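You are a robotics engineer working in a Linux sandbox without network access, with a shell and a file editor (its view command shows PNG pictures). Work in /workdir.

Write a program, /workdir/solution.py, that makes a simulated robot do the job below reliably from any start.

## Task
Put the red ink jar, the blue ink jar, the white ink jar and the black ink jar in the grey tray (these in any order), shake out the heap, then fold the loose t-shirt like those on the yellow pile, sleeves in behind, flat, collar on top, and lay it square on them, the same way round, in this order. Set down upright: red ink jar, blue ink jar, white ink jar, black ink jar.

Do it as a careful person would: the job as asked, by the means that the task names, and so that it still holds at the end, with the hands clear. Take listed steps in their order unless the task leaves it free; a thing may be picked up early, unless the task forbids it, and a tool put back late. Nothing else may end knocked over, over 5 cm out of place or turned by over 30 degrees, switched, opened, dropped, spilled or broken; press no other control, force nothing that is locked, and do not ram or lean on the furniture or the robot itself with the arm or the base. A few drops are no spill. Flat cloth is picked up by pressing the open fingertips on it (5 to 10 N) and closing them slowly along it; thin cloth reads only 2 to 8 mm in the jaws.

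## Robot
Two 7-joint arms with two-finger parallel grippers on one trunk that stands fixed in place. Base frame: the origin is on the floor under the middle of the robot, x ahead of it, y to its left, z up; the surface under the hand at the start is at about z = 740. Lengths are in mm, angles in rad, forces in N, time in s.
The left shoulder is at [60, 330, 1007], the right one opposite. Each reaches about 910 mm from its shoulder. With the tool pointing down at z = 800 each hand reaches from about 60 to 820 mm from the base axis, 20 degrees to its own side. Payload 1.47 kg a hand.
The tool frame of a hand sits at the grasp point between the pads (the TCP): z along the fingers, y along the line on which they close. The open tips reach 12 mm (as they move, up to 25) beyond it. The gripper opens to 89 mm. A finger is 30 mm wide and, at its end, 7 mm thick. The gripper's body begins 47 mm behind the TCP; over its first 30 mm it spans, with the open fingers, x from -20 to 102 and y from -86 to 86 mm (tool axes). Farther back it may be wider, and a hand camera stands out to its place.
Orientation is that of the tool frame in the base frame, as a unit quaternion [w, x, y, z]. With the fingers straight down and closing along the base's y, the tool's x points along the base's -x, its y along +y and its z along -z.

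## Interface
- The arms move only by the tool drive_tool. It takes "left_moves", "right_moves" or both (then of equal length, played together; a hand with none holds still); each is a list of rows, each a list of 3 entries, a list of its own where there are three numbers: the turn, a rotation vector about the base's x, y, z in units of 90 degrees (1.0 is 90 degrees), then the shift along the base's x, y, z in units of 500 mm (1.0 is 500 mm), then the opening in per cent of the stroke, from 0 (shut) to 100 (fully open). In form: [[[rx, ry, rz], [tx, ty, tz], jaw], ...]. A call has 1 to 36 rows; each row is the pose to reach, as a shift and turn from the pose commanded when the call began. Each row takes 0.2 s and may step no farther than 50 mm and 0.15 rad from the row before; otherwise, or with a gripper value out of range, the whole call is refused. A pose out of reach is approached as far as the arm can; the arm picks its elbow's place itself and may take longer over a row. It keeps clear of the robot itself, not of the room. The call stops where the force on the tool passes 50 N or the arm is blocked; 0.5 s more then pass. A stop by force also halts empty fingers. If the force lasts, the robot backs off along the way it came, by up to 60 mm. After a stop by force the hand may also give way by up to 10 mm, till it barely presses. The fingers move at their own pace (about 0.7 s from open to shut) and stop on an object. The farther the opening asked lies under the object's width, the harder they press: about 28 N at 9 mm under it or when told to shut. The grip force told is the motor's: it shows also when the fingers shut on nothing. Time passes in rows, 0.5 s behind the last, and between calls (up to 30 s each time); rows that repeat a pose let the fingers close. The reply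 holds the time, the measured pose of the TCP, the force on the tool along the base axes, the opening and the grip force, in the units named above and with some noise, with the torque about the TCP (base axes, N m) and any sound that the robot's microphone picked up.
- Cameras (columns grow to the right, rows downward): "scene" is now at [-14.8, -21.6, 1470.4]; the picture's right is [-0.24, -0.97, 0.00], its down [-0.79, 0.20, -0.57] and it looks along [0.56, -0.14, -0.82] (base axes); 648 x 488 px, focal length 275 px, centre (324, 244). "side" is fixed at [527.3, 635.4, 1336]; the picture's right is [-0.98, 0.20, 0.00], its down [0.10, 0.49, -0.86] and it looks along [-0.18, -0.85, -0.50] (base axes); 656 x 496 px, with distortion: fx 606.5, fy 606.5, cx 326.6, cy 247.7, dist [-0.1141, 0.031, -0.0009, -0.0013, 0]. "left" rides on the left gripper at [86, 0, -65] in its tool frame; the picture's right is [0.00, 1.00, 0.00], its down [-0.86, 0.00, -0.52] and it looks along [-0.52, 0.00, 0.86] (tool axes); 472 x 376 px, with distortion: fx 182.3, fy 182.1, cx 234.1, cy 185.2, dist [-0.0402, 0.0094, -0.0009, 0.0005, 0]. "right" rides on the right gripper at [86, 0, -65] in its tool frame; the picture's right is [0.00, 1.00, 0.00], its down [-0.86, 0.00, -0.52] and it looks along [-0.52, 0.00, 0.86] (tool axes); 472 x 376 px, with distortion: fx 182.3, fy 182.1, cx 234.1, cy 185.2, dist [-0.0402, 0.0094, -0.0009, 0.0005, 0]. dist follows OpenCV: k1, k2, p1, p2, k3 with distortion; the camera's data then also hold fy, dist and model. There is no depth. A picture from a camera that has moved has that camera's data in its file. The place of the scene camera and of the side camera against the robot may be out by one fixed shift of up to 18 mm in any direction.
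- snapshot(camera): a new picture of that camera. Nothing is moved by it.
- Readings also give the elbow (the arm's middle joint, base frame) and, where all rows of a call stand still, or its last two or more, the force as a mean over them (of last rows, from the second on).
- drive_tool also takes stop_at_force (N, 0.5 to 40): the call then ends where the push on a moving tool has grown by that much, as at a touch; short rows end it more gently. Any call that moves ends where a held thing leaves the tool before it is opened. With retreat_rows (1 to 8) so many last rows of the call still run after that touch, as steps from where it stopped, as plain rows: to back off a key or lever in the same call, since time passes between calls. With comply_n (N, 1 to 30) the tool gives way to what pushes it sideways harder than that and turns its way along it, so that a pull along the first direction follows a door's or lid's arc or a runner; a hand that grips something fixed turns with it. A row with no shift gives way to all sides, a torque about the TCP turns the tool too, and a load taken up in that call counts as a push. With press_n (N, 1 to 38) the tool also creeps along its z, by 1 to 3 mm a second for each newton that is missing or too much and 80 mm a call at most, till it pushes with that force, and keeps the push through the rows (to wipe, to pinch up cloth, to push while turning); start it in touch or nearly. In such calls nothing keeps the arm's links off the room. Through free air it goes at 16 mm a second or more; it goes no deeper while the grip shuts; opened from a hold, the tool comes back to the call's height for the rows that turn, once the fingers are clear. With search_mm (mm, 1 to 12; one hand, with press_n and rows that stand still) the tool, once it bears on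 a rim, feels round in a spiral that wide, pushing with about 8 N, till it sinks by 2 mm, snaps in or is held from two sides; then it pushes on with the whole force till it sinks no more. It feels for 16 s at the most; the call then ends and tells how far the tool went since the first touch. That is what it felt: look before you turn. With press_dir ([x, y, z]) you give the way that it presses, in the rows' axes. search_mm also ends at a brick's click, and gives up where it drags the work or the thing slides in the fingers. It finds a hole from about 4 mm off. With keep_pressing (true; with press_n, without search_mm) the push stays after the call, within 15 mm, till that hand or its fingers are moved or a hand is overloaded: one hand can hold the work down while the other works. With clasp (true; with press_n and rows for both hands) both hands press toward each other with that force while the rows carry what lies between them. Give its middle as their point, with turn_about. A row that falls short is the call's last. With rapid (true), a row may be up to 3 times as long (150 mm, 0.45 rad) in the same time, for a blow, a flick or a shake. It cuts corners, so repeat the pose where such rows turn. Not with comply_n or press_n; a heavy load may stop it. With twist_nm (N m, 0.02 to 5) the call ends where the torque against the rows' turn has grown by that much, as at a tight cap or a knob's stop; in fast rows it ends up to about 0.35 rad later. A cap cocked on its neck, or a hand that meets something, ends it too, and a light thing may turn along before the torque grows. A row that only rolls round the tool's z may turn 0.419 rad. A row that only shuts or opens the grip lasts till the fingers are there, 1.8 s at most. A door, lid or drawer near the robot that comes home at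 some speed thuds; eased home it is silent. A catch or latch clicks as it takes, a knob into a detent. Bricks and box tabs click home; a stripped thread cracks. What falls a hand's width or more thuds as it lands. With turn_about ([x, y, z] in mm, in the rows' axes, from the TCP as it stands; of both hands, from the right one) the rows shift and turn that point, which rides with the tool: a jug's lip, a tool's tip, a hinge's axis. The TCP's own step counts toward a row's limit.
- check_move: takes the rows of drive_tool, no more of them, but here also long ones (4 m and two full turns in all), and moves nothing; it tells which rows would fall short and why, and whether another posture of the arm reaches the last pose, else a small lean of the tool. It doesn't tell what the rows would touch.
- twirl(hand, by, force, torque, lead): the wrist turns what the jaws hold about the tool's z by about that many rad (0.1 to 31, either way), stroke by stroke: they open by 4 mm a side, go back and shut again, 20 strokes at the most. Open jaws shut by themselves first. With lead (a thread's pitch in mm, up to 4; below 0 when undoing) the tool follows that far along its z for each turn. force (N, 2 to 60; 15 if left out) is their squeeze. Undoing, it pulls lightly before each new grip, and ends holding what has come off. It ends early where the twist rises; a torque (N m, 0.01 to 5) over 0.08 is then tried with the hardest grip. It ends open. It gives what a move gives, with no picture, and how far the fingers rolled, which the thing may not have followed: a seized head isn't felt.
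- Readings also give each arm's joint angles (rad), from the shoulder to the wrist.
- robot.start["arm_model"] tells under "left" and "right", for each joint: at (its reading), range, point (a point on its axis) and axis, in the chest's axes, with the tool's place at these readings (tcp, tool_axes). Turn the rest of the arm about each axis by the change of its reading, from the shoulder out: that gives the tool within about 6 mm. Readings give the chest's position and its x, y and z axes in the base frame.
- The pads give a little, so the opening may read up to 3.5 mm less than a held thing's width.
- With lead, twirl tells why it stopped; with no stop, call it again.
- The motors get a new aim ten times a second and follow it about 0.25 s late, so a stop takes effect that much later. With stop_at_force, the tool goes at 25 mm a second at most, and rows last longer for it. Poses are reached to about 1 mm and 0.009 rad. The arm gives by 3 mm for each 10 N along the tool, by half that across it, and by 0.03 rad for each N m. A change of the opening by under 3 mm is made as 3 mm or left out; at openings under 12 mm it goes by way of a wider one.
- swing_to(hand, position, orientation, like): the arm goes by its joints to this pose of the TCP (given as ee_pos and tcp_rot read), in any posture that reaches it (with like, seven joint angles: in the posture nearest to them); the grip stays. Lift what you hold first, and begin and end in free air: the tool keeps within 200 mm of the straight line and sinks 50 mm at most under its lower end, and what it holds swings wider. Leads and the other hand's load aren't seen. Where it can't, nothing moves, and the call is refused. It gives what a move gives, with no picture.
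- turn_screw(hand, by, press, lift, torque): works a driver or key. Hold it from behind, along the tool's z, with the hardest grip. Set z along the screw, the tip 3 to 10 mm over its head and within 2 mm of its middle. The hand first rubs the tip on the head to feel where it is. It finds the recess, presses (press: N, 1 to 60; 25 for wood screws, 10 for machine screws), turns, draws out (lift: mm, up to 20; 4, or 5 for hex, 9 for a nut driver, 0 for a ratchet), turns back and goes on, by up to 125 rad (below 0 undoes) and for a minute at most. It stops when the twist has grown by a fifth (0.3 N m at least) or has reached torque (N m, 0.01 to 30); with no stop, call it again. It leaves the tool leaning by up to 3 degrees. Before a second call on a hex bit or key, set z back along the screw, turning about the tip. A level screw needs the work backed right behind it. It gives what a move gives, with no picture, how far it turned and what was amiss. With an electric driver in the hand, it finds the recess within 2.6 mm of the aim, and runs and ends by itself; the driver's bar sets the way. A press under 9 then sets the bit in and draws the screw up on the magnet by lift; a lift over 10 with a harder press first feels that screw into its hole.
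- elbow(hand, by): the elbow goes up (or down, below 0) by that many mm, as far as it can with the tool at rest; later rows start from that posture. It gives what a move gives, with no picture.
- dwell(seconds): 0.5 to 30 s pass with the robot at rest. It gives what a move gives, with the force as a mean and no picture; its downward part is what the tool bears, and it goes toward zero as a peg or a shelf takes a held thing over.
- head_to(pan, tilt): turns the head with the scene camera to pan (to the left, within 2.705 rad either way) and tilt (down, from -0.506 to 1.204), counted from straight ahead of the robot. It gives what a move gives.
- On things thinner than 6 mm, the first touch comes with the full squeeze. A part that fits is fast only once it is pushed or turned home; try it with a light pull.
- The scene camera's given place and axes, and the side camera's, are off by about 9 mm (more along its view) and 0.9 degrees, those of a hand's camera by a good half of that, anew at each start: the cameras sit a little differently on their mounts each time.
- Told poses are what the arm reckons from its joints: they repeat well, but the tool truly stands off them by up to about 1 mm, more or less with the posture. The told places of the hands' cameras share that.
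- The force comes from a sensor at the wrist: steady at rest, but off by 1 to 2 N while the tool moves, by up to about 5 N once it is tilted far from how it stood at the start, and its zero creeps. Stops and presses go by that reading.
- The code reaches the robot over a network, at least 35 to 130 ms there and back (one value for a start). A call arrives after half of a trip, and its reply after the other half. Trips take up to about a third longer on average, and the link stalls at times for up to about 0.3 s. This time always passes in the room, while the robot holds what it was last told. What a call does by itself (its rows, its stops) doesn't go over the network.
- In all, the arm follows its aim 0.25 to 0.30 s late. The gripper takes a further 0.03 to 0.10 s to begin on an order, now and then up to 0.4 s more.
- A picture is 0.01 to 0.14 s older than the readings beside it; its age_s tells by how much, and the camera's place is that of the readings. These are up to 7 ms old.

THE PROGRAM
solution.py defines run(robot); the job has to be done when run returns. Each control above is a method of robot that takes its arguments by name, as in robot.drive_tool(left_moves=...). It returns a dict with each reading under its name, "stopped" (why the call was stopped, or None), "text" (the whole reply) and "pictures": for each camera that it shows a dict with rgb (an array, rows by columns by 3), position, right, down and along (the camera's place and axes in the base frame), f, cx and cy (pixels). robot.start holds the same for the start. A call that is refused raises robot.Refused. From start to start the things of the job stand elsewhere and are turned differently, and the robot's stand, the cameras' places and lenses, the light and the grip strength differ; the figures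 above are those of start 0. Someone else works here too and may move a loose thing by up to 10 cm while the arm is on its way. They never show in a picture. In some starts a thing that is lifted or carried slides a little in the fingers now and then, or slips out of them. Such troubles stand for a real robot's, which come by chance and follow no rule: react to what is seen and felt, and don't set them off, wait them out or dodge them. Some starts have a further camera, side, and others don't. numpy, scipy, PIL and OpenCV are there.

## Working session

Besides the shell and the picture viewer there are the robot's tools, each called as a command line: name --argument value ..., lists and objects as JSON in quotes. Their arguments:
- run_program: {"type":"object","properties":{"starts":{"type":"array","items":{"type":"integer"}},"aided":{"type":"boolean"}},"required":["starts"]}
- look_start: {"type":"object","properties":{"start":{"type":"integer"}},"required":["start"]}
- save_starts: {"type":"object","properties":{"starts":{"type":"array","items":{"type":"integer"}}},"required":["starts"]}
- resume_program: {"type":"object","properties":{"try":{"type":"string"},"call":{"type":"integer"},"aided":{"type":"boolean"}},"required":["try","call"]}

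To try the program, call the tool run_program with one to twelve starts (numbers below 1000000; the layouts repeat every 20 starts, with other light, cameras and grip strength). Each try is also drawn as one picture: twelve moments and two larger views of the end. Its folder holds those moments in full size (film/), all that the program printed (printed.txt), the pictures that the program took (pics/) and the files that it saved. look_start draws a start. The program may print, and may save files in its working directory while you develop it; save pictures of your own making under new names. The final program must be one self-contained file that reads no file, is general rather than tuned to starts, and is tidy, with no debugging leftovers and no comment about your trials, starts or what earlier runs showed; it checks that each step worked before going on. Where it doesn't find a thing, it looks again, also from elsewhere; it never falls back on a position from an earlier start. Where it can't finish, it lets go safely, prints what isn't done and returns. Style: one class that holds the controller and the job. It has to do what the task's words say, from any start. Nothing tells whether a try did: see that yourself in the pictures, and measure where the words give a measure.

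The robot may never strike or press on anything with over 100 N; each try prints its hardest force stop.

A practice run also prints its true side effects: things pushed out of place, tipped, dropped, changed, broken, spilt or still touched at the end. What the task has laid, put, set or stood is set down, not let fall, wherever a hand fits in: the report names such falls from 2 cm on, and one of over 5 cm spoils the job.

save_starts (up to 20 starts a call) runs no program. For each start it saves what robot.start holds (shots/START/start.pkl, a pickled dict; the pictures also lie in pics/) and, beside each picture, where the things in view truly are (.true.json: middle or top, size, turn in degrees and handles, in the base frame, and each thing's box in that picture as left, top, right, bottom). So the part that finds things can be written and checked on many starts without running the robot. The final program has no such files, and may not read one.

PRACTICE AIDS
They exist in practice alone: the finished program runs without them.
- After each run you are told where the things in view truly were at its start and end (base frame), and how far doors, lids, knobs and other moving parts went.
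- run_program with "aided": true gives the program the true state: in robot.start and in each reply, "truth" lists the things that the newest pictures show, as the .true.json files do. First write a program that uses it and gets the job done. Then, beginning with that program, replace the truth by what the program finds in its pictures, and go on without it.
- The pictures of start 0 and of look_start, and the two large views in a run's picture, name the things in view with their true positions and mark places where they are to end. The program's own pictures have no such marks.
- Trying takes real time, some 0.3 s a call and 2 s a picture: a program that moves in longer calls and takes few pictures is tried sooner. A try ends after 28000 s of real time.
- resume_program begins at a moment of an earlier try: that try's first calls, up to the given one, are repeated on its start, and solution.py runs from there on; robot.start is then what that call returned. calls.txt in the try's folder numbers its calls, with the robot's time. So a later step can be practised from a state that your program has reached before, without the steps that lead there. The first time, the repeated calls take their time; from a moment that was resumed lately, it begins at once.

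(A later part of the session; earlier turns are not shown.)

```bash
cd /workdir; cat src/e_shake.py
```

```text
    # --------------------------------------------------------- handling of cloth

    def holds_cloth(self, hands):
        return all(self.aim[hand][6] < 0.1 and self.opening(hand) > 0.6 for hand in hands)

    def pinch(self, grasps, jaw=36.0, height=0.0, over=70.0):
        """Press the open fingertips on cloth and close them.  A grasp is the spot where they meet,
        the yaw, the lean, and the side from which one finger sweeps in while the other stays."""
        approach, close = {}, {}
        for hand, (spot, yaw, lean, sweep) in grasps.items():
            start = spot + sweep * jaw / 2
            approach[hand] = [self.tips_at(hand, start, z, yaw, lean, jaw) for z in (over, height + 14)]
            close[hand] = ([self.tips_at(hand, start, z, yaw, lean, jaw) for z in (height + 7, height, height)]
                           + [self.tips_at(hand, spot, height, yaw, lean)] * 3)
        if self.move(approach, FAST) and self.move(close) and self.holds_cloth(grasps):
            return True
        self.let_go(dict.fromkeys(grasps, np.zeros(2)))
        return False

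    def edge_grasp(self, hand, edge, outward, near_yaw, bite=BITE, lean=(0, 0)):
        lean = self.reach_lean(hand, edge, lean=lean, line=self.left_of(outward), most=32)
        return edge - outward * bite, self.yaw_along(outward, near_yaw), lean, outward

    def in_reach(self, grasps):
        return all(self.reaches(hand, spot + outward * (BITE - 1), 0, lean)
                   for hand, (spot, _, lean, outward) in grasps.items())

    def let_go(self, ways, jaw=30.0, back=10.0):
        """Open the fingers and draw each hand away to the side on which the cloth's edge is to fall."""
        paths = {}
        for hand, way in ways.items():
            (xy, height), aim = self.tips(hand), self.aim[hand]
            paths[hand] = [self.reaching(hand, xy + way * (jaw / 2 + away), height + rise, aim[3], aim[4:6], jaw)
                           for away, rise in ((0, 1), (0, 1), (back, 22), (back, 65))]
        self.move(paths)

    def take_edge(self, grasps, turn, **options):
        """Pinch both ends of an edge that is turned by an angle from lying across the lane."""
        self.grip_yaw = {hand: grasp[1] - turn for hand, grasp in grasps.items()}
        return self.pinch(grasps, **options)

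    def set_down(self):
        """After a mishap: lower what the hands still hold onto the lane and let go of it."""
        self.raise_elbows()
        holders = [hand for hand in HANDS if self.holds_cloth([hand])]
        if len(holders) == 1:
            hand = holders[0]
            xy = np.array([540, self.lane - SIDE[hand] * 30])
            self.travel(**{hand: self.tips_at(hand, xy, max(self.tips(hand)[1], 100), self.aim[hand][3])})
            self.move({hand: [self.tips_at(hand, xy, 25, self.aim[hand][3])]})
        elif holders:
            (left, now), (right, _) = map(self.tips, HANDS)
            half = min(np.linalg.norm(left - right) / 2, 170)
            self.sweep([self.holding((HANG_X, self.lane), height, half) for height in (max(now, 100), 25)])
        self.let_go(dict.fromkeys(holders or HANDS, np.zeros(2)))

    def holding(self, middle, height, half, turn=0.0, lean=0.0, slant=0.0):
        """Poses of both hands on an edge that is turned by an angle from lying across the lane.
        Both lean ahead, and the right one may also slant along the edge."""
        line = self.heading(90 + turn)
        return {hand: self.reaching(hand, middle + SIDE[hand] * half * line, height, self.grip_yaw[hand] + turn,
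                                    lean * self.heading(turn) + (hand == "right") * slant * line) for hand in HANDS}

    def sweep(self, stages, step=45.0):
        """Take both hands through their stages; True if they got through and still hold the cloth."""
        return self.move({hand: [stage[hand] for stage in stages] for hand in HANDS}, step) and self.holds_cloth(HANDS)

    def look_at_shirt(self, z=3.0):
        """The loose shirt as seen from above, or None."""
        for offset in ((0, 0), (-70, 0), (70, -60), (20, 110)):
            spot = np.array([550, self.lane]) + offset
            picture = self.look_from("left", self.viewpoint("left", spot, 530, lean=(11, 0)))
            pieces = self.cloth_pieces(picture, self.table["left"] + z, spot, 420, self.pile_footprint(12))
            if pieces and not pieces[0]["cut"]:
                return pieces[0]
        return None

    # --------------------------------------------------------------- shaking out

    def corners(self, outline):
        """Indices of the convex corners of an outline that runs counter-clockwise."""
        before = np.roll(outline, 24, 0) - outline
        after = np.roll(outline, -24, 0) - outline
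        angle = (self.bearing(before.T) - self.bearing(after.T)) % 360
        sharpest = np.min([np.roll(angle, shift) for shift in range(-14, 15)], 0)
        return np.flatnonzero((angle == sharpest) & (angle < 130))

    @staticmethod
    def stitching(shirt, edge, inward):
        """How much darker than the cloth on both its sides a line is that runs 9 to 15 mm inside an edge."""
        shade, origin = shirt["shade"]
        cells = (edge[:, None] + np.arange(3, 22)[:, None] * inward - origin) / PIXEL
        rows = cv2.remap(shade, np.float32(cells), None, cv2.INTER_LINEAR)
        means = np.array([part.mean(0) for part in np.array_split(rows, 4)])
        return np.median((np.minimum(means[:, :7], means[:, 12:]) - means[:, 6:13]).max(1))

    def find_hem(self, shirt):
        """The hem's two corners, counter-clockwise: a straight edge between square corners that has the hem's
        full width, or most of it and its stitching.  None if it does not show."""
        outline = shirt["outline"]
        corners = self.corners(outline)
        best, hem = np.inf, None
        for first in corners:
            rolled = np.roll(outline, -first, 0)
            for last in (corners - first) % len(outline):
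                width = np.linalg.norm(rolled[last] - rolled[0])
                if not HEM_WIDTH - 80 < width < HEM_WIDTH + 20:
                    continue
                inward = self.left_of(rolled[last] - rolled[0]) / width
                bow = np.abs((rolled[:last] - rolled[0]) @ inward).max()
                up_first, up_last = rolled[-40], rolled[(last + 40) % len(rolled)]
                skew = max(np.degrees(np.arccos(np.clip(self.unit(side) @ inward, -1, 1)))
                           for side in (up_first - rolled[0], up_last - rolled[last]))
                flaw = max(bow / 28, skew / 35, (HEM_WIDTH - width) / 38,
                           abs(np.linalg.norm(up_last - up_first) - HEM_WIDTH + 9) / 40)
                middle = rolled[last // 8:last * 7 // 8]
                stitched = bow < 32 and skew < 45 and self.stitching(shirt, middle, inward) > 0.03
                if (stitched or flaw < 1) and flaw - 5 * stitched < best:
                    best, hem = flaw - 5 * stitched, (rolled[0], rolled[last])
        return hem

    def shirt_frame(self, origin, along, **sizes):
        """A shirt's frame: the hem's middle, the way to the collar, and the way across toward the robot's left."""
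        along = self.unit(along)
        return dict(sizes, origin=origin, along=along, across=self.left_of(along) * np.sign(along[0]))

    @staticmethod
    def place(frame, across, along):
        return frame["origin"] + across * frame["across"] + along * frame["along"]

    def sides(self, shirt, frame, first, last, side=1):
        """Stations along a shirt, and its least and greatest offset toward a side at each."""
        return self.profile(shirt["outline"], frame["origin"], frame["along"], side * frame["across"], first, last)

    def ends(self, shirt, frame, first, last, side=1):
        """Stations across a shirt toward a side, and its least and greatest offset toward the collar at each."""
        return self.profile(shirt["outline"], frame["origin"], side * frame["across"], frame["along"], first, last)

    def centred(self, frame, stations, offsets, **sizes):
        """A frame, moved onto the line that runs through offsets at stations."""
        slope, offset = self.fit_line(stations, offsets)
        return self.shirt_frame(self.place(frame, offset, 0), frame["along"] + slope * frame["across"], **sizes)

    def flat_frame(self, shirt, hem):
        """The frame of a shirt that lies open along the lane, face down and its collar near; else None."""
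        frame = self.shirt_frame(np.mean(hem, 0), self.left_of(hem[1] - hem[0]))
        stations, low, high = self.sides(shirt, frame, 15, 200)
        in_lane = frame["along"][0] <= -0.97 and abs(frame["origin"][1] - self.lane) <= 25
        if len(stations) < 35 or self.shows_print(shirt) or not in_lane:
            return None
        frame = self.centred(frame, stations, (low + high) / 2, half=np.median(high - low) / 2)
        frame["length"] = ((shirt["outline"] - frame["origin"]) @ frame["along"]).max()
        _, low, high = self.sides(shirt, frame, 15, frame["length"] - 80)
        whole = min(-low.max(), high.min()) > frame["half"] - 16 and 2 * frame["half"] > HEM_WIDTH - 8
        return frame if whole and SHIRT_LENGTH[0] < frame["length"] < SHIRT_LENGTH[1] else None

    def turn_of(self, line):
        """The angle by which a line that points from the right hand to the left is turned from across the lane."""
        return (self.bearing(line) + 90) % 360 - 180

    def end_grasps(self, ends):
        """Grasps at two ends of the shirt, the left one first."""
        line = self.unit(ends[0] - ends[1])
        return {hand: self.edge_grasp(hand, end, SIDE[hand] * line, 180 + self.turn_of(line), END_BITE)
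                for hand, end in zip(HANDS, ends)}

    def best_ends(self, points, scores):
        """Of all pairs of points, the best scored one that lies in the lane and that the hands reach."""
        inside = np.abs(points[:, 1] - self.lane) < np.ptp(self.lane_edges) / 2 - 25
        bearings = self.bearing(points.T)
        scores = scores * (inside[:, None] & inside & (bearings[:, None] > bearings))
        for pair in np.argsort(-scores, axis=None)[:(scores > 0).sum()]:
            ends = points[list(np.unravel_index(pair, scores.shape))]
            if self.in_reach(self.end_grasps(ends)):
                return ends
        return None

    def far_ends(self, points, across=False):
        """The two points of an outline that lie farthest apart; or, with `across`, the point that lies farthest
        from the line between those and the one of them that is farther from it."""
        points = points[::4]
        spans = np.linalg.norm(points[:, None] - points, axis=-1)
        ends = self.best_ends(points, spans)
        if ends is None or not across:
            return ends
        third = points[np.abs((points - ends[0]) @ self.left_of(ends[1] - ends[0])).argmax()]
        other = max(ends, key=lambda end: np.linalg.norm(end - third))
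        right, left = (np.linalg.norm(points - xy, axis=1) for xy in sorted([third, other], key=self.bearing))
        return self.best_ends(points, (spans > 200) / (1 + left[:, None] + right))

    def sleeve_ends(self, shirt, hem):
        """The two points of the shirt's upper half that lie farthest to its sides."""
        line, points = self.unit(hem[1] - hem[0]), shirt["outline"][::4]
        points = points[(points - hem[0]) @ self.left_of(line) > 200]
        return self.best_ends(points, np.abs((points[:, None] - points) @ line))

    def changed_ends(self, shirt):
        """The ends at which a shirt was let go across the lane, now with the far one for the left hand."""
        points = shirt["outline"][::4]
        points = points[points[:, 1] < points[:, 1].min() + 55]
        return self.best_ends(points, points[:, None, 0] - points[:, 0])

    def print_side(self, shirt, left):
        """1 if the print shows with its red sail toward `left`, -1 if the other way round, 0 if it does not show."""
        return self.shows_print(shirt) and np.sign((shirt["red"].mean(0) - shirt["blue"].mean(0)) @ left)

    def red_side(self, shirt, hem):
        """The way to the shirt's side that has the red sail; where no print shows, it is taken to lie face down."""
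        line = self.unit(hem[0] - hem[1])
        return line if self.print_side(shirt, line) > 0 else -line

    def stretch_by_ends(self, ends):
        """Take two ends of the shirt, lift them and draw them apart till it is taut; returns half the span."""
        turn = self.turn_of(ends[0] - ends[1])
        if not self.take_edge(self.end_grasps(ends), turn, jaw=END_BITE + 7, height=3, over=130):
            return None
        middle, half = np.mean(ends, 0), max(np.linalg.norm(ends[0] - ends[1]) / 2 - END_BITE, 110)
        way = [HANG_X, self.lane] - middle
        if self.sweep([self.holding(middle + way * part, STRETCH_HEIGHT * part ** 0.5, half, turn * (1 - part))
                       for part in (0.25, 0.5, 0.75, 1)], 80):
            self.raise_elbows()
            apart = {hand: [self.shifted(hand, dy=SIDE[hand] * (270 - half))] for hand in HANDS}
            self.move(apart, 3, stop_at_force=2.5)
            if self.holds_cloth(HANDS):
                return (self.tips("left")[0][1] - self.tips("right")[0][1]) / 2 - 5
        self.set_down()
        return None

    def facing(self):
        """For a shirt that is stretched between the hands: 1 if the head's camera sees it facing the robot,
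        -1 if it sees it facing away, 0 if it sees no print."""
        level = self.table["left"] + STRETCH_HEIGHT - 60
        pieces = self.cloth_pieces(self.snapshot("scene"), level, (HANG_X, self.lane), 170)
        return self.print_side(pieces[0], [0, 1]) if pieces else 0

    def hang_length(self):
        """How far a shirt that has been shaken hangs down from the hands, as the head's camera sees it."""
        picture, level = self.snapshot("scene"), self.table["left"] + SHAKE_HEIGHT
        pieces = self.cloth_pieces(picture, level, (HANG_X - 140, self.lane), 200)
        if not pieces:
            return SHAKE_HEIGHT
        eye, nearest = picture["position"], pieces[0]["outline"][:, 0].min()
        return (eye[2] - level) * (HANG_X - nearest) / (nearest - eye[0])

    def lay_down(self, half, across):
        """Draw the shirt that hangs from its ends onto the table, along the lane or across it."""
        middle, top = np.array([HANG_X, self.lane]), np.clip(self.hang_length() + 45, 250, SHAKE_HEIGHT)
        self.log('  top', round(top))
        first, last = np.array([(510, 125), (510, -45)] if across else [(710, self.lane), (390, self.lane)])
        turn, slack = (90, 20) if across else (0, 0)
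        stages = [self.holding(middle + (first - middle) * part, SHAKE_HEIGHT + (top - SHAKE_HEIGHT) * part,
                               half - slack * part, turn * part) for part in (0.2, 0.4, 0.6, 0.8, 1, 1, 1)]
        stages += [self.holding(first + (last - first) * part ** 0.85, top + (10 - top) * part,
                                half - max(slack, 20 * part), turn) for part in np.arange(1, 11) / 10]
        if not self.sweep(stages, 80):
            return False
        self.let_go({hand: SIDE[hand] * self.heading(turn + 90) for hand in HANDS}, back=0)
        return True

    def spread_by_ends(self, ends, red_side=(0, 0)):
        """Stretch and shake the shirt between two of its ends and lay it down: along the lane if it faces the robot,
        else across it, so that the hands can change ends.  Returns "along" or "across", or None if it failed."""
        half = None if ends is None else self.stretch_by_ends(ends)
        if half is None:
            return None
        across = (self.facing() or (ends[0] - ends[1]) @ red_side) < 0
        self.log('  facing', -int(across), round(half))
        shake = [self.holding((HANG_X, self.lane), SHAKE_HEIGHT - dip, half) for dip in (0, 0, 60, 0, 0, 0)]
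        if self.sweep(shake, 80) and self.lay_down(half, across):
            return "across" if across else "along"
        self.set_down()
        return None

    def lay_out_by_hem(self, hem, red_side):
        """Hang the shirt from the corners of its hem, shake it, and draw it out along the lane.  It comes to lie
        face down if the left hand can take its red side without crossing the right one."""
        corners = sorted(hem, key=lambda corner: -corner @ red_side)
        if self.bearing(corners[0]) < self.bearing(corners[1]) - 3:
            corners.reverse()
        line, outward = self.unit(corners[0] - corners[1]), self.left_of(self.unit(hem[0] - hem[1]))
        turn = self.turn_of(line)
        near_yaw = turn + (90 if turn > 25 else 270)
        grasps = {hand: self.edge_grasp(hand, corner - SIDE[hand] * line * HEM_INSET, outward, near_yaw)
                  for hand, corner in zip(HANDS, corners)}
        if not (self.in_reach(grasps) and self.take_edge(grasps, turn)):
            return False
        middle, half = np.mean(corners, 0), np.linalg.norm(corners[0] - corners[1]) / 2 - HEM_INSET + 1
        way = [540, self.lane] - middle
        lifted = self.sweep([self.holding(middle + way * part, 5 + 260 * part, half, turn * (1 - part))
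                             for part in (0.25, 0.5, 0.75, 1)], 90)
        self.raise_elbows()
        shake = [(400, 465), (400, 425), (400, 465), (400, 465), (377, 455), (353, 445), (330, 435), (330, 435)]
        draw = [(340, 417), (350, 400), (385, 372), *np.linspace((420, 345), (690, 50), 8), (712, 28), (733, 7)]
        stages = [self.holding((x, self.lane), height, half, lean=10) for x, height in shake + draw]
        if not (lifted and self.sweep(stages, 90)):
            self.set_down()
            return False
        self.let_go(dict.fromkeys(HANDS, np.array([1.0, 0.0])))
        return True

    def draw_out(self, spot, height=0.0):
        """Lift the shirt with the left hand from a spot at a height, and lay it in a line across the lane."""
        def over(xy, z):
            return self.reaching("left", xy, z, 180, jaw=self.aim["left"][6])

        self.travel(left=over(spot, height + 140))
        grasp = spot, 180, self.reach_lean("left", spot, line=np.array([1, 0])), np.zeros(2)
        if not self.pinch({"left": grasp}, jaw=50, height=height + 3, over=height + 110):
            return False
        first, last = np.array([HANG_X, self.lane - 100]), np.array([HANG_X, self.lane + 170])
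        path = [over(spot, 250), over(first, 440), over(first, 380), over(first, 440), over(first, 440)]
        path += [over(first + (last - first) * part, 440 - 425 * part) for part in (0.3, 0.6, 1)]
        if not (self.move({"left": path}) and self.holds_cloth(["left"])):
            self.set_down()
            return False
        self.let_go({"left": np.array([0.0, 1.0])}, 50, back=0)
        return True

    def shake_out(self):
        """Spread the heap by its ends till the hem shows, and then hang it from the hem and from the sleeves
        in turn, till it lies open.  What fails twice is followed by a pull with one hand.
        Returns the shirt and its frame, or None."""
        spreads, failures, last = 0, 0, None
        for _ in range(24):
            shirt = self.look_at_shirt()
            if shirt is None:
                return None
            hem = self.find_hem(shirt)
            frame = last == "hung" and hem and self.flat_frame(shirt, hem)
            if frame:
                return shirt, frame
            self.log('  ACT', 'draw' if failures > 1 else 'swap' if last == 'across' else 'ends%d' % (spreads % 2) if hem is None else 'sleeves' if last == 'hung' or failures else 'hem')
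            if failures > 1:
                goal = np.array([500, self.lane + 60]) + 150 * self.heading(100 * failures)
                edge = shirt["outline"][np.linalg.norm(shirt["outline"] - goal, axis=1).argmin()]
                last, spreads = self.draw_out(edge + 15 * self.unit(shirt["centre"] - edge)) and "drawn", 0
            elif last == "across":
                last, spreads = self.spread_by_ends(self.changed_ends(shirt), red_side=(1, 0)), 0
            elif hem is None:
                last = self.spread_by_ends(self.far_ends(shirt["outline"], across=spreads % 2))
                spreads += bool(last)
            elif last == "hung" or failures:
                last = self.spread_by_ends(self.sleeve_ends(shirt, hem), self.red_side(shirt, hem))
            else:
                last = self.lay_out_by_hem(hem, self.red_side(shirt, hem)) and "hung"
            failures = 0 if last else failures + 1
        return None
```

```bash
cd /workdir; cat src/b_vision.py src/d_pile.py
```

```text
    # -------------------------------------------------------------------- vision

    def snapshot(self, camera):
        reply = self.robot.snapshot(camera=camera)
        self.state.update(reply)
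        picture = dict(reply["pictures"][camera], mount=self.mount.get(camera, np.zeros(6)))
        picture["free"] = np.ones(picture["rgb"].shape[:2], np.uint8)
        if camera in HANDS:
            self.mask_gripper(picture, camera)
        picture["grey"] = self.table_grey(picture, camera)
        return picture

    def mask_gripper(self, picture, hand):
        """Mark the pixels that the hand's own fingers and body may cover."""
        gap = self.opening(hand) / 2
        tip = self.tip_length(2 * gap) + 6
        parts = [[(x, side * y, z) for x in (-18, 18)
                  for y, z in ((gap - 5, tip), (gap + 13, tip), (gap - 5, -30), (gap + 24, -30))] for side in (1, -1)]
        parts.append([(x, y, z) for x in (-20, 24) for y in (-90, 90) for z in (-30, -50)])
        pose = self.measured(hand, 0, 0)
        for part in parts:
            pixels = self.project(picture, pose[:3] + self.orientation(*pose[3:6]).apply(part))
            cv2.fillConvexPoly(picture["free"], cv2.convexHull(pixels.astype(np.int32)), 0)

    def viewpoint(self, hand, xy, height, yaw=180.0, lean=(0, 0)):
        """The pose that has a hand's camera over xy at a height over the table."""
        offset = self.orientation(yaw, *lean).apply([86, 0, -65])
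        return self.pose(*(np.array([*xy, self.table[hand] + height]) - offset), yaw, lean, JAW_OPEN)

    def look_from(self, hand, pose):
        """Take a picture from a pose, with the other hand out of the way."""
        self.travel(**{hand: pose})
        return self.snapshot(hand)

    @staticmethod
    def camera_frame(picture):
        """A camera's place and axes (as rows), with the correction of its mount."""
        axes = np.array([picture["right"], picture["down"], picture["along"]], float)
        shift, turn = picture["mount"][:3], picture["mount"][3:]
        return picture["position"] + shift @ axes, Rotation.from_rotvec(turn, degrees=True).as_matrix() @ axes

    def project(self, picture, points):
        place, axes = self.camera_frame(picture)
        local = (points - place) @ axes.T
        depth = np.maximum(local[..., 2], 1e-3)
        x, y = np.clip(local[..., 0] / depth, -3, 3), np.clip(local[..., 1] / depth, -3, 3)
        k1, k2, p1, p2, k3 = picture.get("dist", np.zeros(5))
        r2 = x * x + y * y
        gain = 1 + r2 * (k1 + r2 * (k2 + r2 * k3))
        x, y = x * gain + 2 * p1 * x * y + p2 * (r2 + 2 * x * x), y * gain + p1 * (r2 + 2 * y * y) + 2 * p2 * x * y
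        return np.stack([picture["f"] * x + picture["cx"], picture.get("fy", picture["f"]) * y + picture["cy"]], -1)

    def sample(self, picture, xy, z):
        """A picture's colours at a grid of places on a level plane, and where it shows them."""
        pixels = self.project(picture, np.dstack([xy, np.full(xy.shape[:2], z)])).astype(np.float32)
        rgb = cv2.remap(np.asarray(picture["rgb"], np.float32), pixels, None, cv2.INTER_LINEAR,
                        borderMode=cv2.BORDER_REPLICATE)
        return rgb, cv2.remap(picture["free"], pixels, None, cv2.INTER_NEAREST) > 0

    def table_grey(self, picture, camera):
        """The colour in which a camera shows the bare table, from its last picture that had much of it."""
        grid = np.stack(np.meshgrid(np.arange(330, 800, 5.0), np.arange(-420, 500, 5.0)), -1)
        rgb, valid = self.sample(picture, grid, TABLE_GUESS)
        greyish = valid & (np.ptp(rgb, axis=-1) < 0.33 * rgb.max(-1)) & (rgb.max(-1) > 50)
        if greyish.mean() > 0.15:
            self.grey[camera] = np.median(rgb[greyish], 0)
        return self.grey.get(camera, np.full(3, 120, np.float32))

    def top_view(self, picture, z, centre, half):
        """Resample a picture on a level plane.  Returns the colours, scaled so that the table's grey is 1,
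        where they are valid, and the base xy of each cell; columns run along x and rows along y."""
        ticks = np.arange(-half, half + PIXEL / 2, PIXEL)
        xy = np.stack(np.meshgrid(centre[0] + ticks, centre[1] + ticks), -1)
        rgb, valid = self.sample(picture, xy, z)
        return cv2.GaussianBlur(rgb, (0, 0), 0.8) / picture["grey"], valid, xy

    @staticmethod
    def disc(radius):
        size = 2 * int(round(radius / PIXEL)) + 1
        return cv2.getStructuringElement(cv2.MORPH_ELLIPSE, (size, size))

    @staticmethod
    def colour_masks(rgb):
        """Where a top view is yellow, red, blue, white or black."""
        red, green, blue = np.moveaxis(rgb, -1, 0)
        high, low = rgb.max(-1), rgb.min(-1)
        return {
            "yellow": (green - blue > 0.41 * green + 0.03) & (green > 0.58 * red) & (red > 0.95 * green),
            "red": (red > 1.7 * green + 0.06) & (red > 1.5 * blue + 0.06),
            "blue": (blue > 1.25 * red + 0.04) & (blue > 1.06 * green),
            "white": (low > 1.25) & (high - low < 0.25 * high),
            "grey": (0.75 < low) & (high < 1.25) & (high - low < 0.15),
            "black": (0.2 < high) & (high < 0.68) & (high - low < 0.35 * high + 0.03),
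        }

    def cloth_pieces(self, picture, z, centre, half, leave_out=None):
        """The pieces of yellow cloth in a picture, largest first, each with its outline and its print."""
        rgb, valid, xy = self.top_view(picture, z, centre, half)
        masks = self.colour_masks(rgb)
        cloth = (masks["yellow"] & valid).astype(np.uint8)
        if leave_out is not None:
            cv2.fillConvexPoly(cloth, np.round((leave_out - xy[0, 0]) / PIXEL).astype(np.int32), 0)
        cloth = cv2.morphologyEx(cloth, cv2.MORPH_OPEN, self.disc(4))
        hulls = np.zeros_like(cloth)
        for contour in cv2.findContours(cloth, cv2.RETR_EXTERNAL, cv2.CHAIN_APPROX_SIMPLE)[0]:
            cv2.fillConvexPoly(hulls, cv2.convexHull(contour), 1)
        printed = (masks["white"] | masks["red"] | masks["blue"]) & valid & (hulls > 0)
        cloth = cv2.morphologyEx(cloth | printed, cv2.MORPH_CLOSE, self.disc(3))
        pieces = []
        for contour in cv2.findContours(cloth, cv2.RETR_EXTERNAL, cv2.CHAIN_APPROX_NONE)[0]:
            area = cv2.contourArea(contour, oriented=True) * PIXEL ** 2
            if abs(area) < 8000:
                continue
            inside = cv2.drawContours(np.zeros_like(cloth), [contour], 0, 1, cv2.FILLED) > 0
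            cells = contour[::1 if area > 0 else -1, 0]
            piece = {"outline": xy[cells[:, 1], cells[:, 0]], "area": abs(area), "centre": xy[inside].mean(0),
                     "cut": not valid[cv2.dilate(inside.astype(np.uint8), self.disc(3)) > 0].all(),
                     "print": xy[inside & printed], "shade": (np.log(rgb[..., :2].sum(-1) + 0.1), xy[0, 0])}
            for colour in ("red", "blue"):
                piece[colour] = xy[inside & masks[colour]]
            pieces.append(piece)
        return sorted(pieces, key=lambda piece: -piece["area"])

    def calibrate(self, hand, centre, z, find_marks):
        """Correct a hand camera's mount from several views of two marks that lie at a known height near a place."""
        self.mount[hand] = np.zeros(6)
        pictures, pixels, points = [], [], None
        for yaw, offset, height, lean in ((90, (-60, -50), 200, (0, -12)), (135, (130, -40), 270, (0, 0)),
                                          (180, (-40, 110), 230, (22, 0)), (225, (150, 20), 280, (0, 0)),
                                          (270, (-40, 100), 210, (0, -5))):
            pose = self.viewpoint(hand, centre + offset, z - self.table[hand] + height, yaw, lean)
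            picture = self.look_from(hand, pose)
            marks = find_marks(picture)
            if marks is not None:
                points = np.c_[marks, [z, z]]
                pictures.append(picture)
                pixels.append(self.project(picture, points))
        if len(pictures) < 4:
            return False

        def misfit(values):
            mount, marks = values[:6], np.c_[values[6:10].reshape(2, 2), [values[10]] * 2]
            errors = [self.project(dict(picture, mount=mount), marks) - seen for picture, seen in zip(pictures, pixels)]
            return np.r_[np.ravel(errors) / 0.4, mount / [4, 4, 4, 0.4, 0.4, 0.4], (values[10] - z) / 2]

        fit = least_squares(misfit, np.r_[np.zeros(6), points[:, :2].ravel(), z])
        self.log('  calib', hand, len(pictures), round(z, 1), fit.x.round(2), np.abs(fit.fun).max().round(2))
        if np.abs(fit.fun).max() > 6:
            return False
        self.mount[hand] = fit.x[:6]
        return True

    def feel_table(self):
        """Touch a bare place of the table to learn its height as each arm reckons it."""
        for spot in ((520, 60), (620, 0), (450, 150)):
            picture = self.look_from("left", self.viewpoint("left", spot, 500, lean=(11, 0)))
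            rgb, valid, xy = self.top_view(picture, TABLE_GUESS, spot, 400)
            bare = (self.colour_masks(rgb)["grey"] & valid).astype(np.uint8)
            room = cv2.distanceTransform(cv2.morphologyEx(bare, cv2.MORPH_CLOSE, self.disc(3)), cv2.DIST_L2, 5) * PIXEL
            for hand in HANDS:
                room *= np.linalg.norm(xy - self.shoulder(hand)[:2], axis=-1) < 680
            if room.max() > 35:
                heights = {hand: self.touch(hand, xy.reshape(-1, 2)[room.argmax()], 0) for hand in HANDS}
                if all(heights.values()) and np.ptp(list(heights.values())) < 3:
                    self.table = heights
                    return True
        return False

    @staticmethod
    def profile(outline, origin, along, across, first, last):
        """For stations every 5 mm along an axis: the station and the outline's least and greatest offset."""
        stations, offsets = (outline - origin) @ along, (outline - origin) @ across
        rows = []
        for station in np.arange(first, last + 1, 5.0):
            near = offsets[np.abs(stations - station) < 1.5]
            if len(near):
                rows.append([station, near.min(), near.max()])
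        return np.array(rows).reshape(-1, 3).T

    @staticmethod
    def fit_line(stations, offsets):
        """Slope and intercept of a line, little swayed by outliers."""
        fit = least_squares(lambda line: line[0] * stations + line[1] - offsets, [0, np.median(offsets)],
                            loss="cauchy", f_scale=2.0)
        return fit.x

    # ---------------------------------------------------------------------- pile

    @staticmethod
    def shows_print(piece):
        return min(len(piece["red"]), len(piece["blue"])) * PIXEL ** 2 > 30

    def find_pile(self):
        """The rough place of the pile: the piece of cloth that shows the most of a print."""
        for spot in ((520, 330), (520, 120), (680, 400), (420, 500)):
            picture = self.look_from("left", self.viewpoint("left", np.add(spot, [60, 0]), 420, lean=(10, 0)))
            pieces = [piece for piece in self.cloth_pieces(picture, self.table["left"] + 35, spot, 400)
                      if self.shows_print(piece) and not piece["cut"]]
            if pieces:
                return max(pieces, key=lambda piece: len(piece["print"]))["centre"]
        return None

    def find_sails(self, picture, centre, z):
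        pieces = [piece for piece in self.cloth_pieces(picture, z, centre, 170) if self.shows_print(piece)]
        return [pieces[0][colour].mean(0) for colour in ("red", "blue")] if pieces else None

    def rectangle(self, piece, ahead):
        """The rectangle of a folded shirt whose collar lies roughly toward `ahead`."""
        outline, centre = piece["outline"], piece["centre"]
        stations, right, left = self.profile(outline, centre, ahead, self.left_of(ahead), -75, 65)
        across, near, _ = self.profile(outline, centre, self.left_of(ahead), ahead, -60, 60)
        slope = np.mean([self.fit_line(stations, right)[0], self.fit_line(stations, left)[0],
                         -self.fit_line(across, near)[0]])
        ahead = self.unit(ahead + slope * self.left_of(ahead))
        aside = self.left_of(ahead)
        _, right, left = np.median(self.profile(outline, centre, ahead, aside, -75, 65), 1)
        _, near, far = self.profile(outline, centre, aside, ahead, -70, 70)
        near, far = np.median(near), np.percentile(far, 85)
        return {"centre": centre + aside * (left + right) / 2 + ahead * (near + far) / 2, "ahead": ahead,
                "width": left - right, "length": far - near}

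    def folded_shirt(self, centre, z):
        """Look straight down on a folded shirt that shows its print, and measure it."""
        for offset in ((25, 0), (-20, 40), (70, -40)):
            picture = self.look_from("left", self.viewpoint("left", centre + offset, 330, lean=(12, 0)))
            pieces = [piece for piece in self.cloth_pieces(picture, z, centre, 250)
                      if self.shows_print(piece) and not piece["cut"]]
            if pieces:
                piece = min(pieces, key=lambda piece: np.linalg.norm(piece["centre"] - centre))
                ahead = self.heading(self.bearing(piece["red"].mean(0) - piece["blue"].mean(0)) - 90)
                return dict(piece, **self.rectangle(piece, self.rectangle(piece, ahead)["ahead"]))
        return None

    def measure_pile(self):
        """Feel the pile's height, correct the left camera on its print, and measure it."""
        for _ in range(3):
            centre = self.find_pile()
            if centre is None:
                return False
            top = self.touch("left", centre, 45)
            if top and self.calibrate("left", centre, top, lambda picture: self.find_sails(picture, centre, top)):
                self.pile = self.folded_shirt(centre, top - 8)
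            if self.pile:
                self.pile["top"] = top
                return True
        return False

    def find_lane(self):
        """The free strip of table between the tray and the pile, as the y of its edges and of its middle line."""
        self.lane_edges = (self.tray_side[self.tray_side[:, 0] < 520, 1].max(), self.pile_footprint(0)[:, 1].min())
        self.lane = max(np.mean(self.lane_edges), 48)

    def pile_footprint(self, margin):
        ahead = self.pile["ahead"] * (self.pile["length"] / 2 + margin)
        aside = self.left_of(self.pile["ahead"]) * (self.pile["width"] / 2 + margin)
        return self.pile["centre"] + np.array([ahead + aside, ahead - aside, -ahead - aside, aside - ahead])
```

```bash
cd /workdir; cat src/c_jars.py; cat dev/fin.py; cat dev/t22.py; cat dev/res.py
```

```text
    # ---------------------------------------------------------------------- jars

    def find_lids(self, picture, centre, half):
        """The places of the jars' lids in a picture, by colour: discs that stand out on nearly all sides."""
        rgb, valid, xy = self.top_view(picture, self.table["right"] + LID_HEIGHT - 1, centre, half)
        masks = self.colour_masks(rgb)
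        logs = np.log(rgb + 0.12)
        contrasts = {"red": logs[..., 0] - logs[..., 1], "blue": logs[..., 2] - logs[..., 0],
                     "white": logs.min(-1), "black": -logs.max(-1)}
        cells = np.stack(np.meshgrid(*[np.arange(-22, 23) * PIXEL] * 2))
        depth = JAR_RADIUS - np.hypot(*cells)
        sectors = []
        for sector in range(8):
            edge = ((self.bearing(cells) - 45 * sector) % 360 < 45) * depth * np.exp(-depth ** 2 / 24)
            sectors.append(np.where(edge > 0, edge / edge[edge > 0].sum(), -edge / edge[edge < 0].sum()))
        core = self.disc(JAR_RADIUS - 5).astype(np.float32)
        lids = {}
        for colour in JAR_COLOURS:
            sides = np.sort([cv2.filter2D(contrasts[colour], -1, kernel) for kernel in sectors], 0)
            filled = cv2.filter2D((masks[colour] & valid).astype(np.float32), -1, core / core.sum(),
                                  borderType=cv2.BORDER_CONSTANT) > 0.85
            score = sides[1:5].mean(0) * filled
            if score.max() > 0.33:
                peak = score > 0.9 * score.max()
                peak &= np.linalg.norm(xy - xy.reshape(-1, 2)[score.argmax()], axis=-1) < 8
                lids[colour] = xy[peak].mean(0)
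        return lids

    def lid_marks(self, picture, centre):
        lids = self.find_lids(picture, centre, 150)
        return [lids["red"], lids["blue"]] if "red" in lids and "blue" in lids else None

    def find_tray(self, picture, centre, half):
        """The middle and the turn of the tray: a square rim that is darker than what lies round it."""
        rgb, valid, xy = self.top_view(picture, self.table["right"] + TRAY_RIM, centre, half)
        light = np.clip(rgb.max(-1), 0.5, 0.85)
        cells = np.stack(np.meshgrid(*[np.arange(-76, 77) * PIXEL] * 2), -1)
        seen = cv2.erode(valid.astype(np.uint8), self.disc(TRAY_HALF + 10), borderValue=0) > 0

        def match(angle):
            sides = []
            for quarter in range(4):
                outward = self.heading(angle + 90 * quarter)
                depth = cells @ outward - TRAY_HALF
                kernel = (np.abs(cells @ self.left_of(outward)) < TRAY_HALF - 12) * depth * np.exp(-depth ** 2 / 18)
                sides.append(cv2.filter2D(light, -1, (2 * kernel / np.abs(kernel).sum()).astype(np.float32)))
            score = (np.min(sides, 0) + np.mean(sides, 0)) * (seen & (np.min(sides, 0) > 0.04)) / 2
            best = np.unravel_index(score.argmax(), score.shape)
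            return score[best], angle, best

        rough = max(map(match, range(-45, 45, 6)))[1]
        score, angle, best = max(map(match, (rough - 2, rough, rough + 2)))
        if score < 0.09:
            return None
        corners = [xy[best] + 2 ** 0.5 * self.heading(angle + 45 + 90 * quarter) * TRAY_HALF for quarter in range(4)]
        return {"centre": xy[best], "angle": angle, "corners": np.array(corners)}

    @staticmethod
    def in_tray(tray, xy):
        return cv2.pointPolygonTest(np.float32(tray["corners"]), xy.tolist(), False) > 0

    def survey_jars(self, around, wanted):
        """Look down on the tray and the jars, from further places while the tray or a wanted jar is not seen.
        A black lid does not stand out from the tray's floor, so it counts only outside the tray."""
        lids, tray = {}, None
        for offset in ((0, 0), (-80, 50), (80, 30), (-20, 170), (150, 200), (0, 400)):
            spot = around + offset
            picture = self.look_from("right", self.viewpoint("right", spot + [45, 0], 360, lean=(14, 0)))
            lids = {**self.find_lids(picture, spot, 260), **lids}
            tray = tray or self.find_tray(picture, spot, 260)
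            if tray and "black" in lids and self.in_tray(tray, lids["black"]):
                del lids["black"]
            if tray and all(colour in lids for colour in wanted):
                break
        return lids, tray

    def grasp_yaw(self, neighbours):
        """The yaw at which the open fingers keep farthest from neighbours, given as offsets from the jar."""
        def room(yaw):
            across, closing = self.heading(yaw), self.heading(yaw + 90)
            gaps = [np.hypot(max(abs(offset @ across) - 15, 0), max(abs(offset @ closing) - 48, 0)) - JAR_RADIUS
                    for offset in neighbours]
            return min(gaps + [22]) - 0.01 * abs(yaw - 180)
        return max(range(120, 251, 5), key=room)

    def holds_jar(self):
        return abs(self.opening("right") - 2 * JAR_RADIUS) < 5

    def take_jar(self, colour, xy, yaw):
        """Look at a jar from right above it and grip it by its lid; returns its place, or None."""
        hand = "right"
        for height in (135, 230):
            picture = self.look_from(hand, self.viewpoint(hand, xy, LID_HEIGHT + height, yaw))
            seen = self.find_lids(picture, xy, 70).get(colour)
            if seen is not None:
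                break
        if seen is None or np.linalg.norm(seen - xy) > 20:
            return None
        over, near, down = (self.tips_at(hand, seen, height, yaw, jaw=68)
                            for height in (LID_HEIGHT + 35, LID_HEIGHT + 10, TRAY_RIM + 4))
        if self.move({hand: [over, near]}) and self.move({hand: [down]}, 5, stop_at_force=5):
            self.move({hand: [self.shifted(hand, jaw=0)]})
            if self.holds_jar():
                return seen
            self.move({hand: [self.shifted(hand, jaw=68)]})
        return None

    def lower_jar(self, lowest):
        """Lower the jar till it touches, but the hand not below a z; returns the hand's z."""
        self.move({"right": [self.shifted("right", dz=lowest - self.aim["right"][2])]}, 3, stop_at_force=3)
        return self.aim["right"][2]

    def carry_jar(self, xy, slot, others):
        """Carry the jar low to a slot of the tray and set it down by touch; take it back if it is held up
        or touches too high.  True if it got there."""
        hand, way, level = "right", slot - xy, self.aim["right"][2]
        in_the_way = any(np.linalg.norm(xy + way * np.clip((place - xy) @ way / (way @ way), 0, 1) - place) < 50
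                         for place in others)
        up = self.shifted(hand, dz=LID_HEIGHT + 2 if in_the_way else TRAY_RIM - 1)
        carried = self.move({hand: [up, up + [*way, 0, 0, 0, 0, 0]]}, 35) and self.lower_jar(level - 14) < level + 15
        self.log('  JAR', carried, round(self.aim[hand][2] - level, 1), round(up[2] - level))
        if not carried and self.holds_jar():
            self.move({hand: [self.shifted(hand, dz=up[2] - self.aim[hand][2]), up]}, 35)
            self.lower_jar(level - 14)
        carried = carried and self.holds_jar()
        self.move({hand: [self.shifted(hand, jaw=58)]})
        return carried

    def jar_stands_at(self, xy):
        """Whether the fingers feel the lid of an upright jar in the tray at a place."""
        top = self.touch("right", xy, LID_HEIGHT - 10)
        return top is not None and abs(top - self.table["right"] - LID_HEIGHT - 4) < 4

    def put_jars_in_tray(self):
        """Stand each jar in a corner of the tray, the nearest jar first and the farthest corners first."""
        around, placed, calibrated = np.array([490.0, -250.0]), {}, False
        tries = dict.fromkeys(JAR_COLOURS, 0)
        for _ in range(14):
            lids, tray = self.survey_jars(around, [colour for colour in JAR_COLOURS if colour not in placed])
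            if tray is None:
                return False
            around = (tray["centre"] + np.mean([tray["centre"], *lids.values()], 0)) / 2
            if not calibrated and not placed and "red" in lids and "blue" in lids:
                centre = (lids["red"] + lids["blue"]) / 2
                calibrated = self.calibrate("right", centre, self.table["right"] + LID_HEIGHT - 1,
                                            lambda picture: self.lid_marks(picture, centre))
                self.tray_side = np.array([xy + [0, 2 * JAR_RADIUS] for xy in lids.values()])
                continue
            places = {**{colour: tray["centre"] + offset for colour, offset in placed.items()}, **lids}
            slots = tray["centre"] + (tray["corners"] - tray["centre"]) * SLOT_OFFSET / TRAY_HALF
            placed = {colour: xy - tray["centre"] for colour, xy in places.items()
                      if np.linalg.norm(slots - xy, axis=1).min() < 14}
            waiting = [colour for colour in places if colour not in placed]
            if not waiting:
                self.tray_side = np.vstack([self.tray_side, tray["corners"]])
                return len(placed) == len(JAR_COLOURS)
            colour = min(waiting, key=lambda name: (tries[name] // 2, np.linalg.norm(places[name] - tray["centre"])))
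            tries[colour] += 1
            xy = places.pop(colour)
            free = [slot for slot in slots if all(np.linalg.norm(slot - place) > 50 for place in places.values())]
            if not free:
                return False
            onward = self.unit(tray["centre"] - np.mean([lids[name] for name in waiting], 0) + 1e-3)
            last_row = max(slot @ onward for slot in free) - SLOT_OFFSET
            slot = min((slot for slot in free if slot @ onward > last_row), key=lambda slot: np.linalg.norm(slot - xy))
            yaw = self.grasp_yaw([place - end for place in places.values() for end in (xy, slot)])
            xy = self.take_jar(colour, xy, yaw)
            if xy is not None and self.carry_jar(xy, slot, places.values()) and self.jar_stands_at(slot):
                placed[colour] = slot - tray["centre"]
        return False

# final views of unaided runs: pile before and after, measured
import sys; sys.path.insert(0,'/workdir/dev')
from view import *
def yellow(im):
    b,g,r=[im[...,k].astype(float) for k in range(3)]
    return ((g-b>0.3*g+4)&(r>0.8*g)).astype(np.uint8)
def rect(im,res):
    m=cv2.morphologyEx(yellow(im),cv2.MORPH_OPEN,np.ones((3,3),np.uint8))
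    cs=cv2.findContours(m,cv2.RETR_EXTERNAL,cv2.CHAIN_APPROX_NONE)[0]
    mid=np.array(im.shape[1::-1])/2
    cs=[c for c in cs if cv2.contourArea(c)*res*res>15000]
    c=min(cs,key=lambda c:np.linalg.norm(c[:,0].mean(0)-mid))
    return c
def one(r,res=0.9):
    L=pics(r,'left'); last=load(L[-1])
    # camera stands at centre+(25,0)
    c=last['position'][:2]-[25,0]
    k=dict(xr=(c[0]-160,c[0]+160),yr=(c[1]-150,c[1]+150),res=res,grid=False)
    after=ortho(last,z=797,**k); before=ortho(load(L[-2]),z=772,**k)
    cb=rect(before,res); ca=rect(after,res)
    R=cv2.minAreaRect(cb); box=cv2.boxPoints(R)
    out=max(-cv2.pointPolygonTest(box.astype(np.float32),tuple(map(float,p)),True) for p in ca[::3,0])*res
    Ra=cv2.minAreaRect(ca)
    cv2.polylines(after,[np.int32(box)],True,(255,0,0),1)
    print(r,'pile',np.round(np.sort(R[1])*res),'after',np.round(np.sort(Ra[1])*res),'shift',np.round((np.array(Ra[0])-R[0])*res),'turn',round((Ra[2]-R[2]+45)%90-45,1),'out',round(out,1))
    return lab(after,r)
if __name__=='__main__':
    run=sys.argv[1]; S=sys.argv[2:] or sorted(int(f.split('start')[1]) for f in glob.glob(f'/workdir/runs/{run}_start*'))
    mont([one(f'{run}_start{s}') for s in S],'/tmp/a.png',4)
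import sys,re,ast,glob,numpy as np
run=sys.argv[1]
for d in sorted(glob.glob(f'/workdir/runs/{run}_start*')):
    T=open(d+'/log.txt').read(); s=d.split('start')[1]; v=''
    line=''
    for l in T.splitlines():
        m=re.match(r'\[(\S+) w\d+\] +(.*)',l)
        if not m: continue
        t,x=m.groups()
        def z(b):
            q=re.search(r"(\{'centre': \[[^\]]*\], 'corners.*?\})",x)
            if not q: return '?'
            e=ast.literal_eval(q.group(1)); return f"{e['centre'][2]-b:.0f}/{e['top_z']-b:.0f}"
        if x.startswith('P ') or x.startswith('AGAIN'):
            if line: print(line)
            line=f"{s} {(re.findall(chr(39)+'v'+chr(39)+': .(.)',x) or [''])[0]}:"
        elif x.startswith('ACT'): line+=' '+x[4:6]
        elif x.startswith('flat'): line+=' FLAT' if not x.startswith('flat None') else ' NOFLAT'
        elif x.startswith('side'): line+=' s'+('' if 'True' in x[:14] else '!')+z(740).split('/')[-1]
        elif x.startswith('half'): line+=' half'+z(740)
        elif x.startswith('laid'): line+=' laid'+z(780)
        elif x.startswith('misfit'): line+='('+x[7:].replace(' ',',')+')'
        elif x.startswith('DONE'): line+=' '+x[5:]
        elif 'SHORT' in x[:60] and not re.match('touch|lower_jar|stretch',x): line+=f' [{x.split()[0][:22]}@{float(t):.0f}]'
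        elif x.startswith('HARD'): line+=f' HARD{x.split()[1]}@{float(t):.0f}' if int(x.split()[1])>25 else ''
        elif x.startswith('JAR False'): line+=' '+x.replace(' ','_')
    print(line)
"""write(run, what, **P): params for a resumed try"""
import re,ast,sys,pickle,os,numpy as np
def write(run,what='fold',**P):
    t=open(f'/workdir/runs/{run}/log.txt').read().replace('np.float64','')
    arr=lambda s:[float(x) for x in s.split()]
    m=re.search(r"\] RESTORED (\{.*\})",t)
    if m: R=ast.literal_eval(m.group(1))
    else:
        R=dict(table=ast.literal_eval(re.search(r"table True (\{.*?\})",t).group(1)),
           mount=dict(right=arr(re.search(r"jars True \[(.*?)\]",t).group(1)),left=arr(re.search(r"pile True \[(.*?)\]",t).group(1))),
           pile=ast.literal_eval(re.findall(r"\] pile .*?(\{'area.*?\})",t)[-1]),lane=float(re.findall(r'\] lane (\S+)',t)[0]),
           edges=ast.literal_eval(re.findall(r'\] lane \S+ (.*)',t)[0]))
    A=pickle.load(open('/workdir/shots/0/start.pkl','rb'))['arm_model']
    A={h:{k:np.asarray(v).tolist() for k,v in d.items() if not isinstance(v,str)} for h,d in A.items() if h in('left','right')}
    open('/workdir/dev/params.py','w').write(f"\nPARAMS = {{}}\nRESUME = {R!r}\nWHAT = {what!r}\nRP = {P!r}\nARM = {A!r}\n")
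    os.system('sh /workdir/dev/build.sh')
```

```bash
cd /workdir; python dev/t22.py 022; ls runs | grep 022; cat dev/view.py; grep -n "SHORT" runs/022_start81/log.txt | grep -v "swing\|touch<\|lower_jar\|stretch" | cut -c1-420
```

```text
80 A: en he FLAT s33 s32 half14/39(5,175,213,0) laid18/43(6,178,226,-9) True
80 C: en he sl he FLAT [swing@558] s31 s37 half14/43(3,169,219,0) laid16/36(3,176,231,-5) True
81 B: [take_jar<put_jars_in_t@101] en he FLAT s31 s33 half13/37(2,179,211,0) laid18/43(4,178,217,-7) True
81 D: en he en en en he FLAT [swing@602] s44 s47 half15/53(5,184,209,6) laid19/55(10,206,198,10) False en en he [pinch<take_edge@766] sl en he sl he FLAT s31 s40 half14/35(3,176,215,2) laid18/43(6,189,204,1) True
82 C: [carry_jar<put_jars_in_@155] JAR_False_32.8_33 en he FLAT s39 s38 half13/36(3,176,209,0) laid16/41(4,179,224,4) True
82 A: en sw he sl sw en he en en en sw en en he sl he FLAT s31 s34 half14/41(4,173,210,0) laid16/37(8,177,226,-4) True
84 A: en sw he FLAT s38 s38 [let_go<fold_hem_over@337] half14/47(5,166,217,0) laid17/39(4,175,226,-4) True
84 D: en en en en en he sl he en en en sw en en en [pinch<take_edge@765] en [pinch<take_edge@775] [let_go<pinch@777] dr en [pinch<take_edge@804] [let_go<pinch@806] en he sl he [pinch<take_edge@888] [travel<look_from@892] sl he NOFLAT
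85 D: en he FLAT s33 [swing@304] s36 half14/37(2,173,218,6) laid15/35(6,178,218,1) True
85 B: en en he sl he FLAT s29 s38 [let_go<fold_hem_over@602] half14/36(3,167,210,0) laid17/39(7,177,227,-4) True
86 B: en sw he FLAT s37 s37 [let_go<fold_hem_over@339] half14/39(3,168,210,0) laid17/42(5,169,218,-4) True
86 A: en en en en en en en en he sl he FLAT s32 s31 [let_go<fold_hem_over@746] half13/37(4,176,210,0) laid19/43(5,179,219,-2) True
88 A: en he FLAT s35 [swing@306] s43 half14/38(4,175,217,0) laid14/39(16,193,223,-3) False en en en sw en en en he FLAT s33 s34 half14/37(5,179,215,0) laid17/40(6,184,218,-10) True
88 B: en en en en sw en he sl [pinch<take_edge@906] [let_go<pinch@909] sl [pinch<take_edge@918] [let_go<pinch@920] dr en en he FLAT s31 s51 [let_go<fold_hem_over@1081] half13/42(4,175,214,0) laid18/40(12,177,219,-7) True
89 C: en sw he FLAT [swing@309] s44 [swing@335] s35 half14/37(5,174,206,0) laid16/37(5,177,227,0) True
89 B: en en he sl he FLAT s30 s33 half14/40(2,175,214,0) laid17/46(7,181,231,-4) True
90 B: en he FLAT s43 s38 half14/42(2,170,209,0) laid17/39(4,176,226,-3) True
90 C: en he sl he FLAT [swing@519] s31 s49 half15/59(3,165,211,0) laid17/42(7,175,226,-18) True
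91 D: en en en en en en he FLAT s32 s39 [swing@443] half15/54(4,176,216,-6) laid15/37(8,187,213,-4) True
91 C: en en en en en [pinch<take_edge@618] [let_go<pinch@619] en [pinch<take_edge@628] [let_go<pinch@629] dr en en en en he FLAT [swing@795] s35 s35 half14/45(3,166,216,0) laid17/39(4,174,232,-4) True
92 C: en he FLAT s43 s39 [let_go<fold_hem_over@331] half14/35(3,179,203,0) laid16/37(6,185,228,5) True
92 D: en en en [pinch<take_edge@478] en en en he sl [swing@605] sw he FLAT s34 s31 half16/54(4,178,193,-6) laid18/48(10,184,203,-2) True
95 D: en he FLAT [swing@285] s47 s45 half14/39(2,172,213,2) laid16/39(6,182,212,1) True
95 A: he en en en en en en en sw en en sw he sl sw en sw en he FLAT s34 s36 half14/45(4,181,210,0) laid18/43(8,184,219,-8) True
022_start80
022_start81
022_start82
022_start84
022_start85
022_start86
022_start88
022_start89
022_start90
022_start91
022_start92
022_start95
import sys,glob,numpy as np,cv2
sys.path.insert(0,'/workdir/dev')
from cam import *; from mont import mont
def pics(d,cam=None): return [f for f in sorted(glob.glob(f'/workdir/runs/{d}/pics/*.png')) if '/000_' not in f and (cam is None or f.endswith(cam+'.png'))]
def lab(im,t): cv2.putText(im,t,(3,im.shape[0]-6),0,0.5,(255,255,0),1); return im
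def crop(f,x0,x1,y0,y1,s=1): return lab(cv2.resize(cv2.imread(f)[y0:y1,x0:x1],None,fx=s,fy=s,interpolation=cv2.INTER_CUBIC),f.split('runs/')[1].replace('pics/',''))
def orth(f,**k): return lab(ortho(load(f),**k),f.split('runs/')[1].replace('pics/',''))
53:[100.8 w181]     take_jar<put_jars_in_tray SHORT | R [399, -260, 819, 180, 0, 0] F[0.2, -0.2, 0.7] o68.5 g0.0 E[70, -319, 1304] J[0.0, -0.1, 0.2, 2.7, 0.0, 0.6, 0.2] want [398, -261, 796, 180, 0, 0] stopped in row 5 (right hand): the force on the tool changed by as much as was asked; the commanded pose now l 
363:[766.0 w7712]     pinch<take_edge SHORT | L [607, -88, 768, 200, 0, 0] F[0.6, 0.3, 1.6] o2.1 g28.0 E[288, 173, 1116] J[0.6, 1.0, 0.1, 1.1, -0.1, 1.1, 1.1] want [603, -82, 764, 200, 0, 0] | R [398, -165, 774, 199, 0, -1] F[0.1, 0.7, 0.5] o8.0 g0.1 E[134, -300, 1294] J[0.2, 0.1, 0.2, 2.6, -0.1, 0.5, 0.2] want [391, -158, 764, 200, 0, 0] stopped in row 6 (right hand): the force on the tool passed its limit at 50 N (
```

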